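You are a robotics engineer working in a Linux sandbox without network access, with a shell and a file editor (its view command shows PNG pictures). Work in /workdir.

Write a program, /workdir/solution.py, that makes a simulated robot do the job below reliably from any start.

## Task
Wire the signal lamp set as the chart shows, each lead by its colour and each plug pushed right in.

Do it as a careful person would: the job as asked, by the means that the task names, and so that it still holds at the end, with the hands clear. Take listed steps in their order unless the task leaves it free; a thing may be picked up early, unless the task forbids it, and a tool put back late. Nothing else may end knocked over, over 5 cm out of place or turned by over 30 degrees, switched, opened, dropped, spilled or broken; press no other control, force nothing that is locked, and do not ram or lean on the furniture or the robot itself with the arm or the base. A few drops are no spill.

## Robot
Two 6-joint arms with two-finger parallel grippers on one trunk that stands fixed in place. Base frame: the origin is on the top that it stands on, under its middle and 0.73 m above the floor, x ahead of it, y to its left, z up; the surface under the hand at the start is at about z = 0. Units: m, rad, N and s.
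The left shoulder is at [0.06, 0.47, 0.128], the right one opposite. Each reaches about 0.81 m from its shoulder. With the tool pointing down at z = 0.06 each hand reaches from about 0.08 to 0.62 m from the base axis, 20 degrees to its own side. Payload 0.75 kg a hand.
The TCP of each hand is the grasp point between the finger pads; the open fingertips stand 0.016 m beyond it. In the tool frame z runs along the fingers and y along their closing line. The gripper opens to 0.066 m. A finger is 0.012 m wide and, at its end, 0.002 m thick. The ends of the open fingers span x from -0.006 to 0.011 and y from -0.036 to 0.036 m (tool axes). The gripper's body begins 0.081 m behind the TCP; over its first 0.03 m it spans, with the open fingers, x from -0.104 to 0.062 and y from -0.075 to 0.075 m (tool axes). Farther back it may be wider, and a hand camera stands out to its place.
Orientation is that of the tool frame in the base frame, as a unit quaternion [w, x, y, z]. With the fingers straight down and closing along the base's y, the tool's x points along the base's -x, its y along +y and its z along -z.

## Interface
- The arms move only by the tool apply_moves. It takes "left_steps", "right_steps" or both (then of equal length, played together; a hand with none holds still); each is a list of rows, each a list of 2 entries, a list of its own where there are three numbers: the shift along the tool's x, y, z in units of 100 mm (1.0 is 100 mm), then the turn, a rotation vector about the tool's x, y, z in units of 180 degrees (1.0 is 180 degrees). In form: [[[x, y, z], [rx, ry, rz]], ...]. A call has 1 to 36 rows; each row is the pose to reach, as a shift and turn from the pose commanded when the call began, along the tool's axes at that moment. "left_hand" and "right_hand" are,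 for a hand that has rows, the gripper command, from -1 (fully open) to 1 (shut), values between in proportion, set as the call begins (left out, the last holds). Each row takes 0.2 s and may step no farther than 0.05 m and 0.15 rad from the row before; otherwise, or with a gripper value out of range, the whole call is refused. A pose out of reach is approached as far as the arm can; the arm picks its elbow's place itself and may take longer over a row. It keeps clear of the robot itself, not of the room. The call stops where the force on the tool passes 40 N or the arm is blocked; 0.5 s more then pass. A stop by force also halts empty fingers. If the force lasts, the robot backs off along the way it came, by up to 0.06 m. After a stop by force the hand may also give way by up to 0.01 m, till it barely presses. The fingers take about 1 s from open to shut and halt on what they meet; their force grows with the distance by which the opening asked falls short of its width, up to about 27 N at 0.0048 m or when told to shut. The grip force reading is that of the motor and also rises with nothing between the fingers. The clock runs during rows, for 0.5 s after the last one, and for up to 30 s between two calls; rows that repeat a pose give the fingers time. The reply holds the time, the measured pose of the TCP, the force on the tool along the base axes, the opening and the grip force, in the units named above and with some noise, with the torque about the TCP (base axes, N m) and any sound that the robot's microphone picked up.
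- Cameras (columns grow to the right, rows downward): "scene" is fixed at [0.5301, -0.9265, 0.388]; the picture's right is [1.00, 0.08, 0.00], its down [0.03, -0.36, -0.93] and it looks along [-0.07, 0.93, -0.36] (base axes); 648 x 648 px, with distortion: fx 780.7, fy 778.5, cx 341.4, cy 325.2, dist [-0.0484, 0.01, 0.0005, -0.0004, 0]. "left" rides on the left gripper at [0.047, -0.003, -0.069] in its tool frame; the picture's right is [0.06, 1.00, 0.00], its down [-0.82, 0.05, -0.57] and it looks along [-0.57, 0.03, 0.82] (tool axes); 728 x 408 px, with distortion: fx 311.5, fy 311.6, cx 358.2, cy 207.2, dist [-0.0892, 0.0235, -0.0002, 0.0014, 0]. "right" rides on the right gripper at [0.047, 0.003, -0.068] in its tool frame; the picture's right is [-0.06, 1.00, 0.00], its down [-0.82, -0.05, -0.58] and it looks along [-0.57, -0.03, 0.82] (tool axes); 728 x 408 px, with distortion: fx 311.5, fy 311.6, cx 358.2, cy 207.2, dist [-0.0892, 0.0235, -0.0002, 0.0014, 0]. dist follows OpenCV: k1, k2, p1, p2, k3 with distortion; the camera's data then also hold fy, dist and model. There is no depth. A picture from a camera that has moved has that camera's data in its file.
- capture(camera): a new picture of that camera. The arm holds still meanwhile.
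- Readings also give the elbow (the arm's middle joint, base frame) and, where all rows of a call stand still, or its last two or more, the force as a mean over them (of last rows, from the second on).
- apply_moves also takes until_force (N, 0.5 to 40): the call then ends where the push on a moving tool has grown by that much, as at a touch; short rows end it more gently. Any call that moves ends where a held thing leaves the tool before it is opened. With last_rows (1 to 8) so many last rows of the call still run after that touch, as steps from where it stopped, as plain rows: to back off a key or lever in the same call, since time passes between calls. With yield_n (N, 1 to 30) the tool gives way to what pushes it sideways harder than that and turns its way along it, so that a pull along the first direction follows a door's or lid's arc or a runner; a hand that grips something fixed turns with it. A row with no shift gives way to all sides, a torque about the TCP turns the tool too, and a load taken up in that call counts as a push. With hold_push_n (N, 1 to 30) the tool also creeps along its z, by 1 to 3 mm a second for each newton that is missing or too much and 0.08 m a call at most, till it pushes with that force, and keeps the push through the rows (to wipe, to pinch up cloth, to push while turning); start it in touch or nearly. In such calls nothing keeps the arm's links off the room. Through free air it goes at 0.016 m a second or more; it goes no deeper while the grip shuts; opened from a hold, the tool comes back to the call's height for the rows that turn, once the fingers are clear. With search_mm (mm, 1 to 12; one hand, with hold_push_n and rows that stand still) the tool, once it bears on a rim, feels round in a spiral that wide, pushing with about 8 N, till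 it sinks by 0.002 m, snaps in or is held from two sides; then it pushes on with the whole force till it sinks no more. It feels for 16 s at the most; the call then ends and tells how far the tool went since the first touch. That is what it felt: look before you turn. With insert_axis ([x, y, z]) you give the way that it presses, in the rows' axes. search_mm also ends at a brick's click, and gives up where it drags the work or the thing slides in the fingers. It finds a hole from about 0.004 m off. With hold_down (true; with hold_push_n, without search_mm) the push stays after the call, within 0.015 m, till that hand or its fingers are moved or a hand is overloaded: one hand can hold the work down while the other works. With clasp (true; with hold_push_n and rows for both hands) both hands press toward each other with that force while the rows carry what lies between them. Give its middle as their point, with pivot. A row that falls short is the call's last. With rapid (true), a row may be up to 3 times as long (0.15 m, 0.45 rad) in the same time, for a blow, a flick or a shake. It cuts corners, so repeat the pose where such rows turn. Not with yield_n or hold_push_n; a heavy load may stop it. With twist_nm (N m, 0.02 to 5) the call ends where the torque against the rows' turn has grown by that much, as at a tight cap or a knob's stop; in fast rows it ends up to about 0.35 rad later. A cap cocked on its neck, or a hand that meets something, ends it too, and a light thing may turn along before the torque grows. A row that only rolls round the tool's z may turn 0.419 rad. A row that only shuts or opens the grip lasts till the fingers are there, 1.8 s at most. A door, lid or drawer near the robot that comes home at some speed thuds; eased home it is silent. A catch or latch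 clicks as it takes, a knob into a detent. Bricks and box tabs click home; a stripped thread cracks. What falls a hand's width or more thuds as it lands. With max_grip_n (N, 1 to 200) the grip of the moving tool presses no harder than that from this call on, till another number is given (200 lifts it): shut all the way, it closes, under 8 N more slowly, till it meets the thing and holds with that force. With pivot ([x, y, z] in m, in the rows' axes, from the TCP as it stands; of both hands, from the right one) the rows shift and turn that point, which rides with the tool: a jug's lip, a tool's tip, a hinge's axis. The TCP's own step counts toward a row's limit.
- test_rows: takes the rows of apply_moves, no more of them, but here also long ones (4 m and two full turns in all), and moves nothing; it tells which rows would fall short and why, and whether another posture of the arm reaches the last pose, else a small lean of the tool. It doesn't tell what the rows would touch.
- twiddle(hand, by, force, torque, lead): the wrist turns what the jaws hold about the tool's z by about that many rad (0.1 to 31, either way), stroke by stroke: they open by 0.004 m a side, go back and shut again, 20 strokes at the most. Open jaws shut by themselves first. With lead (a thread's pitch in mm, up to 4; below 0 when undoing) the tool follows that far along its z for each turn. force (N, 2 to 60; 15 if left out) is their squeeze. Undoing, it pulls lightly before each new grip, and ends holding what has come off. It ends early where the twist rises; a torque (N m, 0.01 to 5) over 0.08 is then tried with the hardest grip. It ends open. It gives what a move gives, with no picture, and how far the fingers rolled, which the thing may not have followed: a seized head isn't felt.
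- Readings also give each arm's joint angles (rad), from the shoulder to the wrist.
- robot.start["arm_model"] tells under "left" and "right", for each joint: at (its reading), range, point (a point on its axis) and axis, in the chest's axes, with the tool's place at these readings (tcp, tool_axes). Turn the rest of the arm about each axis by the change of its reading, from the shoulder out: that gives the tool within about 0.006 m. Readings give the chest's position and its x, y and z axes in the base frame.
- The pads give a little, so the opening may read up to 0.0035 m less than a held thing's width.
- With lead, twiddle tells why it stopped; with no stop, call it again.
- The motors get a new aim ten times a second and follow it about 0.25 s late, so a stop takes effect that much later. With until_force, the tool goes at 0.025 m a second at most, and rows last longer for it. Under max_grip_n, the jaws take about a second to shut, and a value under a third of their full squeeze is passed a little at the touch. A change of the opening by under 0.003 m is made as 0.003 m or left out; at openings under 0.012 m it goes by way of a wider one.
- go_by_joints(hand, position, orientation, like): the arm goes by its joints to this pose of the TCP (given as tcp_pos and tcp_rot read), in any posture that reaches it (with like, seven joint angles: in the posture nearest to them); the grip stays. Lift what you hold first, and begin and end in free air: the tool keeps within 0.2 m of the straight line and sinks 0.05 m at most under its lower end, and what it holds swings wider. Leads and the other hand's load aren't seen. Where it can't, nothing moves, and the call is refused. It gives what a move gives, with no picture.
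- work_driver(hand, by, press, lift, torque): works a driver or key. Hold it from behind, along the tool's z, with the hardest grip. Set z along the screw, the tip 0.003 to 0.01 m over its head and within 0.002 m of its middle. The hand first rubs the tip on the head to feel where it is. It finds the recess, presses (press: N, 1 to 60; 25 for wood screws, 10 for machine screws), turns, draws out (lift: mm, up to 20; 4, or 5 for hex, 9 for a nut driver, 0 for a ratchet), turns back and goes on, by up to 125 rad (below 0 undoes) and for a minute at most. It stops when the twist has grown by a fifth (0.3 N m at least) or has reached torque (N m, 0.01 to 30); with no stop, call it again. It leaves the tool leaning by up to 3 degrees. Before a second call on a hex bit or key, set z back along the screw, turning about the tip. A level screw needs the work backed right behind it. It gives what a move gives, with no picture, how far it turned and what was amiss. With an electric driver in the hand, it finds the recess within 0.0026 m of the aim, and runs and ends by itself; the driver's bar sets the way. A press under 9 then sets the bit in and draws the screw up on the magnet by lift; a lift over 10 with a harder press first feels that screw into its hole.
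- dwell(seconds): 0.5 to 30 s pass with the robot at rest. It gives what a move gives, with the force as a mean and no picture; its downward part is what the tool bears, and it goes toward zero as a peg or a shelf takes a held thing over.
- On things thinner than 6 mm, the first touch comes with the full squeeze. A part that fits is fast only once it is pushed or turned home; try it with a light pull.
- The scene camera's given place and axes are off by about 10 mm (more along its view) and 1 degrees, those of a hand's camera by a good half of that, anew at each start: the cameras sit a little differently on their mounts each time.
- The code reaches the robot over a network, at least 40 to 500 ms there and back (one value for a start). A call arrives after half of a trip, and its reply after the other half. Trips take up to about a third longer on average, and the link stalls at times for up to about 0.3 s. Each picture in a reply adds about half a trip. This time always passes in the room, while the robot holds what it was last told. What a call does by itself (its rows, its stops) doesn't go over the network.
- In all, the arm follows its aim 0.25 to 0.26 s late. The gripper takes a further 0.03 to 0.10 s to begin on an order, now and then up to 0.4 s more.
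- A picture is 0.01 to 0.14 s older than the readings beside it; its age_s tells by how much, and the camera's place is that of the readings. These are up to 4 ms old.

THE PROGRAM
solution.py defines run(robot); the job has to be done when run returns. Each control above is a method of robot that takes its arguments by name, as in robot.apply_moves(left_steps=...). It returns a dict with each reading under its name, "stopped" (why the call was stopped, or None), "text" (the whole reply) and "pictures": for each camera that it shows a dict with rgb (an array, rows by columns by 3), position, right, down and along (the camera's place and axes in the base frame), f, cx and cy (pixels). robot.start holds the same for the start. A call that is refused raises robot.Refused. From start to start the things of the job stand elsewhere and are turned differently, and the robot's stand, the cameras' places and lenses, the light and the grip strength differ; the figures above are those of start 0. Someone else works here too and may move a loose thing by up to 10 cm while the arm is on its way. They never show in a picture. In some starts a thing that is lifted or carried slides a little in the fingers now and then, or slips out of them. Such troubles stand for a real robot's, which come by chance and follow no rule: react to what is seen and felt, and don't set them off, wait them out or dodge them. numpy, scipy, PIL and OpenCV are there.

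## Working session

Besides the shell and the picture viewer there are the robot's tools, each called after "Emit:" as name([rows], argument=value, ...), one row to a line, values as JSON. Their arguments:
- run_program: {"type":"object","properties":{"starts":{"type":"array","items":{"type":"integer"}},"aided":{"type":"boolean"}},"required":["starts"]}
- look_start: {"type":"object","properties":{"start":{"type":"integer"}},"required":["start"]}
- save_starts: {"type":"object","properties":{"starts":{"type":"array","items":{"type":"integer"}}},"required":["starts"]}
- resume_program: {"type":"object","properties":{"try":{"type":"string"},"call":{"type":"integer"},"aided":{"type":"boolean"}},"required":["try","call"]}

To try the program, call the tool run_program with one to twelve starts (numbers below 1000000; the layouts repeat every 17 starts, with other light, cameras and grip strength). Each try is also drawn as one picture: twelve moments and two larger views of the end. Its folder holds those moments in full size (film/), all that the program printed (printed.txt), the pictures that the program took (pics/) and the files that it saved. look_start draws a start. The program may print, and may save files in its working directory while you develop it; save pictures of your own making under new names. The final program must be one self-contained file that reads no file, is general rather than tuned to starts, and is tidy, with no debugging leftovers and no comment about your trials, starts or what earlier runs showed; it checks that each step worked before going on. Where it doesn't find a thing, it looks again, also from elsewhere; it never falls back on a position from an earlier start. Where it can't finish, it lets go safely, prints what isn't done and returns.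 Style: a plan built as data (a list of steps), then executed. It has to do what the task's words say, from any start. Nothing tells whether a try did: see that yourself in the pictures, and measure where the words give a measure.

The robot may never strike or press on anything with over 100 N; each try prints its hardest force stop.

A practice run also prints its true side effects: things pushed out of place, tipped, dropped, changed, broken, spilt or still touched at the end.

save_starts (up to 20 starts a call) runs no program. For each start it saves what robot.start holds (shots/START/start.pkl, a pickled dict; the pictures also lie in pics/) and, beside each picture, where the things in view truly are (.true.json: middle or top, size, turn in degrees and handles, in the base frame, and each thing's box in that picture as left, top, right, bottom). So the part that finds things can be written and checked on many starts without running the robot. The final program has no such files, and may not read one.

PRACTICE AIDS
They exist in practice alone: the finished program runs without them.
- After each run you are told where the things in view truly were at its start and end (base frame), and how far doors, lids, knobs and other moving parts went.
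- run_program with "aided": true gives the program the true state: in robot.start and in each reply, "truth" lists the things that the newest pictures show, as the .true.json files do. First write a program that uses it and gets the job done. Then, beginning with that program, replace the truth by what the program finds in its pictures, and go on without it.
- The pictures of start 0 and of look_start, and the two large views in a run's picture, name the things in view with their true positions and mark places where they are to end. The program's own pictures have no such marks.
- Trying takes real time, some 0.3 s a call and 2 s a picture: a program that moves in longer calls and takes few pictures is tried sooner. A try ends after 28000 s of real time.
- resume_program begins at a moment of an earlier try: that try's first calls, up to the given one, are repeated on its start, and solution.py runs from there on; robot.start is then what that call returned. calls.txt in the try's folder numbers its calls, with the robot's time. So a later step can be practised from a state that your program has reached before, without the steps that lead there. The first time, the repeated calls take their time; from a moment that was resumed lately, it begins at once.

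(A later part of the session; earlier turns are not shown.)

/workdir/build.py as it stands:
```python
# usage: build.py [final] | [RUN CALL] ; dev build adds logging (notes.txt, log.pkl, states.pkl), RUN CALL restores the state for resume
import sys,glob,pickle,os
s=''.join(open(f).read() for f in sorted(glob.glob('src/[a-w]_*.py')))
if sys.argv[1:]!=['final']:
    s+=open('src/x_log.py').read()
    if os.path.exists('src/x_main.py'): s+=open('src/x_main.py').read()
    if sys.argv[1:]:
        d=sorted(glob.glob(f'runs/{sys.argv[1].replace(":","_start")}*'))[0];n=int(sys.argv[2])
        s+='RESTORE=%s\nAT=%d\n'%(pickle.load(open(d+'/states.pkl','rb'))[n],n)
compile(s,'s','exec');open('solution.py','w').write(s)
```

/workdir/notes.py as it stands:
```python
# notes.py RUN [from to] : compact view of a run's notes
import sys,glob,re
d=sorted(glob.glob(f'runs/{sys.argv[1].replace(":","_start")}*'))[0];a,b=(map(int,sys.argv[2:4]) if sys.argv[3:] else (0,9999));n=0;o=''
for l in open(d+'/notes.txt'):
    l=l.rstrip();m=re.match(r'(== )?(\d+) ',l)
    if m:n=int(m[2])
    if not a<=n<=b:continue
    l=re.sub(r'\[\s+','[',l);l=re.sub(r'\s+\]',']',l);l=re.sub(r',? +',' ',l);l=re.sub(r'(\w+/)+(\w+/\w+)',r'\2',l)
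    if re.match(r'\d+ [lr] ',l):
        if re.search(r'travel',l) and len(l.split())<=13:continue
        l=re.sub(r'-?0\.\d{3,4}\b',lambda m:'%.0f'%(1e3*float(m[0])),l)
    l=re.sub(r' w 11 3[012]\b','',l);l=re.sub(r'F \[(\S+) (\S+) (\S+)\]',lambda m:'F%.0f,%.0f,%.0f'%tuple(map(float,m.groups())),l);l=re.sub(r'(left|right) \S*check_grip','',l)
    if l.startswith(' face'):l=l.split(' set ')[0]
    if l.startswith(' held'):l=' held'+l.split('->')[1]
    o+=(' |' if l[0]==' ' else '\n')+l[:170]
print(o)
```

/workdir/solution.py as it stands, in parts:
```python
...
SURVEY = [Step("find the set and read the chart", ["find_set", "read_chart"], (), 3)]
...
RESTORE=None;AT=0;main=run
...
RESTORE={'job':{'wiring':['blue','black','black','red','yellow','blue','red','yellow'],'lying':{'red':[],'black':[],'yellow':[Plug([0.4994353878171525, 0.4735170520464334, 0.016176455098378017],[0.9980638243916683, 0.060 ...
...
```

Emit:
resume_program(try="028_start104", call=239)

```text
start 104: the program ran to its end; ended at 524 s after 19 calls; force stops 0; side effects: none; picture: runs/029_start104/film.png
truly, at the start (base frame, m): red lead middle [0.436, -0.154, 0.012]; red plug middle [0.554, -0.168, 0.015], turned 97.0 degrees; red plug middle [0.547, -0.113, 0.015], turned 96.0 degrees; yellow lead middle [0.384, 0.485, 0.012]; yellow plug middle [0.501, 0.47, 0.015], turned 96.0 degrees; yellow plug middle [0.495, 0.525, 0.015], turned 96.0 degrees; blue lead middle [0.473, -0.26, 0.012]; blue plug middle [0.591, -0.275, 0.015], turned 96.0 degrees; blue plug middle [0.585, -0.219, 0.015], turned 96.0 degrees; black lead middle [0.372, 0.373, 0.012]; black plug middle [0.489, 0.358, 0.015], turned 96.0 degrees; black plug middle [0.483, 0.413, 0.015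], turned 96.0 degrees; wiring chart middle [0.156, 0.149, 0.133], turned 92.0 degrees; signal lamp set middle [0.398, 0.109, 0.049], turned 96.0 degrees; signal project board middle [0.482, 0.118, 0.005], turned 96.0 degrees
truly, at the end (base frame, m): red lead middle [0.463, 0.154, 0.053]; red plug middle [0.434, 0.237, 0.049], turned -36.0 degrees; red plug middle [0.45, 0.09, 0.049], turned 40.0 degrees; yellow lead middle [0.384, 0.485, 0.012]; yellow plug middle [0.501, 0.47, 0.015], turned 96.0 degrees; yellow plug middle [0.495, 0.525, 0.015], turned 96.0 degrees; blue lead middle [0.473, -0.26, 0.012]; blue plug middle [0.591, -0.275, 0.015], turned 96.0 degrees; blue plug middle [0.585, -0.219, 0.015], turned 96.0 degrees; black lead middle [0.449, 0.019, 0.064]; black plug middle [0.456, 0.042, 0.049], turned -119.0 degrees; black plug middle [0.461, -0.008, 0.05], turned -14.0 degrees; signal lamp set middle [0.398, 0.109, 0.049], turned 96.0 degrees; signal project board middle [0.482, 0.118, 0.005], turned 96.0 degrees; wiring chart middle [0.156, 0.149, 0.133], turned 92.0 degrees
     ~~~~^^^^^^^^^^^^^^^
  File "solution.py", line 1744, in run
    done = work_through(job, SURVEY) and work_through(job, wiring_plan(job.wiring), rounds=4)
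                                         ~~~~~~~~~~~~^^^^^^^^^^^^^^^^^^^^^^^^^^^^^^^^^^^^^^^^
  File "solution.py", line 1734, in work_through
    undone = [step for step in plan if not execute(job, step)]
                                           ~~~~~~~^^^^^^^^^^^
  File "solution.py", line 1849, in execute
    if RESTORE and 1 in job.home:raise Abort('done')
                                 ^^^^^^^^^^^^^^^^^^^
<run_path>.Abort: done

home {1, 2, 3, 6} filled 4 pics 2
```

```bash
cd /workdir && python notes.py 029:104 | cut -c1-200; grep -n "pinch\|straddle" runs/027_start27/notes.txt | grep grip | cut -c1-220
```

```text
240 PIC 0 left __init__/__init__
241 PIC 1 right __init__/__init__
== 241 pick red 3
== 241 make_upright red 3
== 241 plug_in red 3
== 241 push_home red 3
== 241 pick red 6
== 241 make_upright red 6
== 241 plug_in red 6
== 241 push_home red 6
== 241 pick black 2
== 241 make_upright black 2
== 241 plug_in black 2
== 241 push_home black 2
== 241 pick black 1
== 241 make_upright black 1
== 241 plug_in black 1
== 241 push_home black 1
242 r settle/shift 7 [455 -9 86] F4,4,-1 w 20 0 | off [-1.8 -1.2 -4.9]
243 r settle/shift 7 [457 -7 93] F1,1,-2 w 20 0 | off [0.1 0.8 2.3]
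244 r push_home/grip 1 [457 -6 94] F2,3,-0 w 4 33
245 r press_in/shove 4 [457 -6 93] F-3,-2,14 w 4 33 | 13N [-0.5 -0.2 45.5]
246 r press_in/shove 3 [457 -6 93] F-4,-1,18 w 4 33 | 17N [-0.4 -0.3 45.]
247 r press_in/shove 3 [457 -6 92] F0,1,20 w 4 33 | 20N [-0.4 0. 44.4]
248 r press_in/shove 3 [457 -6 92] F-3,-0,22 w 4 33 | 23N [-0.7 -0.2 44.1]
249 r press_in/shove 3 [456 -6 92] F5,7,28 w 4 33 | 24N [-0.2 0.5 43.9]
250 r press_in/shove 3 [457 -6 91] F-7,-6,25 w 4 33 | 25N [-1.3 -0.9 43.7]
251 r press_in/shove 3 [457 -6 91] F-5,-4,27 w 4 33 | 27N [-0.7 -0.1 43.6]
252 r press_in/shove 3 [457 -6 91] F3,4,28 w 4 33 | 27N [0.2 0.9 43.6]
253 r press_in/shove 3 [457 -6 91] F-7,-7,28 w 4 33 heard: snap | 27N [-1.4 -1.3 43.4]
254 r press_in/shove 3 [457 -7 87] F-6,-5,30 w 5 33 | 31N [-1. -1.4 39.2]
255 r press_in/let_up 3 [457 -7 87] F0,1,-0 w 5 32
256 r let_go/grip 1 [458 -8 87] F2,1,-0 w 20 0
257 r push_home/leave 5 [450 -40 140] F5,6,0 w 20 0
258 r park/travel 21 [418 -421 219] F4,1,-0 w 20 0
49:33 r work_through/pick/pinch/grip 1 [0.5565, -0.2829, 0.0313] F [0.1, -0.4, 4.3] w 0.0109 29
164:95 r work_through/pick/pinch/grip 1 [0.5706, -0.2995, 0.0262] F [-1.9, -1.4, 4.4] w 0.0109 29
248:140 l work_through/pick/pinch/grip 1 [0.5699, 0.1878, 0.0261] F [5.1, -3.7, 6.3] w 0.0109 29
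344:192 l work_through/pick/pinch/grip 1 [0.5703, 0.1853, 0.026] F [0.5, 0.7, 0.7] w 0.0112 29
427:236 l work_through/pick/pinch/grip 1 [0.5713, 0.3031, 0.0234] F [-1.7, 0.9, 5.6] w 0.0109 29
519:288 l work_through/pick/pinch/grip 1 [0.572, 0.1566, 0.0304] F [0.6, -0.5, 3.2] w 0.0109 29
547:306 l work_through/make_upright/pick/pinch/grip 1 [0.5631, 0.2277, 0.0328] F [2.0, -0.3, 3.0] w 0.0109 29
664:373 r work_through/pick/pinch/grip 1 [0.5787, -0.3817, 0.0308] F [-1.7, -0.7, 4.0] w 0.0109 29
741:416 r work_through/pick/pinch/grip 1 [0.5999, -0.4525, 0.0271] F [0.8, 0.3, 4.5] w 0.0109 29
994:584 r work_through/pick/choose_plug/fetch/pinch/grip 1 [0.5151, 0.0421, 0.0574] F [2.4, 0.4, 3.8] w 0.0168 2
1233:726 r work_through/pick/choose_plug/fetch/pinch/grip 1 [0.4494, -0.0768, 0.0489] F [-2.0, -2.5, 3.4] w 0.0178 4
1293:770 r work_through/pick/choose_plug/fetch/pinch/grip 1 [0.4597, -0.0383, 0.0531] F [-3.6, -2.6, 8.2] w 0.0077 2
1350:813 r work_through/pick/choose_plug/fetch/pinch/grip 1 [0.4599, -0.0384, 0.053] F [0.4, 0.2, 6.8] w 0.0053 4
1390:844 r work_through/pick/pinch/grip 1 [0.4322, -0.0651, 0.048] F [0.5, 1.7, 3.8] w 0.0115 29
1514:928 r work_through/pick/choose_plug/fetch/pinch/grip 1 [0.447, -0.1142, 0.0628] F [2.6, 4.6, 6.9] w 0.0213 2
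1563:966 r work_through/pick/choose_plug/fetch/pinch/grip 1 [0.4517, -0.1216, 0.0489] F [-3.5, -3.2, 3.1] w 0.0 0
```

```bash
cd /workdir && cat > src/x_main.py <<'E'
_ex=execute
def execute(job,step):
    if RESTORE and job.wiring and step in SURVEY:return True
    return _ex(job,step)
E
python build.py 028:110 417 && echo "RESTORE['job']['troubled']=True" >> solution.py
```

```text
(no output)
```

Emit:
resume_program(try="028_start110", call=417)

```text
start 110: the program ran to its end; ended at 1969 s after 574 calls; force stops 0; side effects: none; picture: runs/030_start110/film.png
truly, at the start (base frame, m): red lead middle [0.374, -0.273, 0.012]; red plug middle [0.481, -0.324, 0.015], turned 78.0 degrees; red plug middle [0.493, -0.269, 0.015], turned 78.0 degrees; yellow lead middle [0.527, 0.349, 0.012]; yellow plug middle [0.634, 0.298, 0.015], turned 78.0 degrees; yellow plug middle [0.646, 0.352, 0.015], turned 78.0 degrees; blue lead middle [0.376, -0.385, 0.012]; blue plug middle [0.482, -0.437, 0.015], turned 78.0 degrees; blue plug middle [0.494, -0.382, 0.015], turned 78.0 degrees; black lead middle [0.48, 0.247, 0.012]; black plug middle [0.587, 0.195, 0.015], turned 78.0 degrees; black plug middle [0.598, 0.25, 0.015], turned 78.0 degrees; wiring chart middle [0.178, 0.059, 0.133], turned 79.0 degrees; signal lamp set middle [0.421, -0.012, 0.049], turned 78.0 degrees; signal project board middle [0.504, -0.03, 0.005], turned 78.0 degrees
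truly, at the end (base frame, m): red lead middle [0.483, 0.003, 0.055]; red plug middle [0.494, 0.1, 0.049], turned -138.0 degrees; red plug middle [0.464, -0.045, 0.049], turned -23.0 degrees; yellow lead middle [0.494, 0.034, 0.058]; yellow plug middle [0.474, 0.004, 0.049], turned -154.0 degrees; yellow plug middle [0.504, 0.147, 0.049], turned 14.0 degrees; blue lead middle [0.497, -0.066, 0.061]; blue plug middle [0.484, 0.051, 0.052], turned -80.0 degrees; blue plug middle [0.435, -0.188, 0.049], turned -28.0 degrees; black lead middle [0.448, -0.063, 0.079]; black plug middle [0.454, -0.092, 0.049], turned 156.0 degrees; black plug middle [0.444, -0.141, 0.049], turned 131.0 degrees; wiring chart middle [0.178, 0.059, 0.133], turned 79.0 degrees
426 Trying to put a red plug into BATTERY +: the set is out of sight
617 Trying to put a blue plug into BUZZER OUT: the plug sits badly in the fingers
623 Trying to put a blue plug into BUZZER OUT: the set is out of sight
656 656 Trying to put a blue plug into BUZZER OUT: the left hand was stopped: stopped in row 13 (left hand): the held thing left the tool; the commanded pose is now the measured one
811 Trying to put a blue plug into BUZZER OUT: the plug sits badly in the fingers
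818 Trying to put a blue plug into BUZZER OUT: the set is out of sight
820 Trying to push the blue plug in BUZZER OUT right in: no plug stands in the socket
938 Trying to push the blue plug in BUZZER OUT right in: the plug did not snap home
965 Trying to push the blue plug in BUZZER OUT right in: the plug did not snap home
All plugs are in and have snapped home.
home {0, 1, 2, 3, 4, 5, 6, 7} filled 8 pics 123
```

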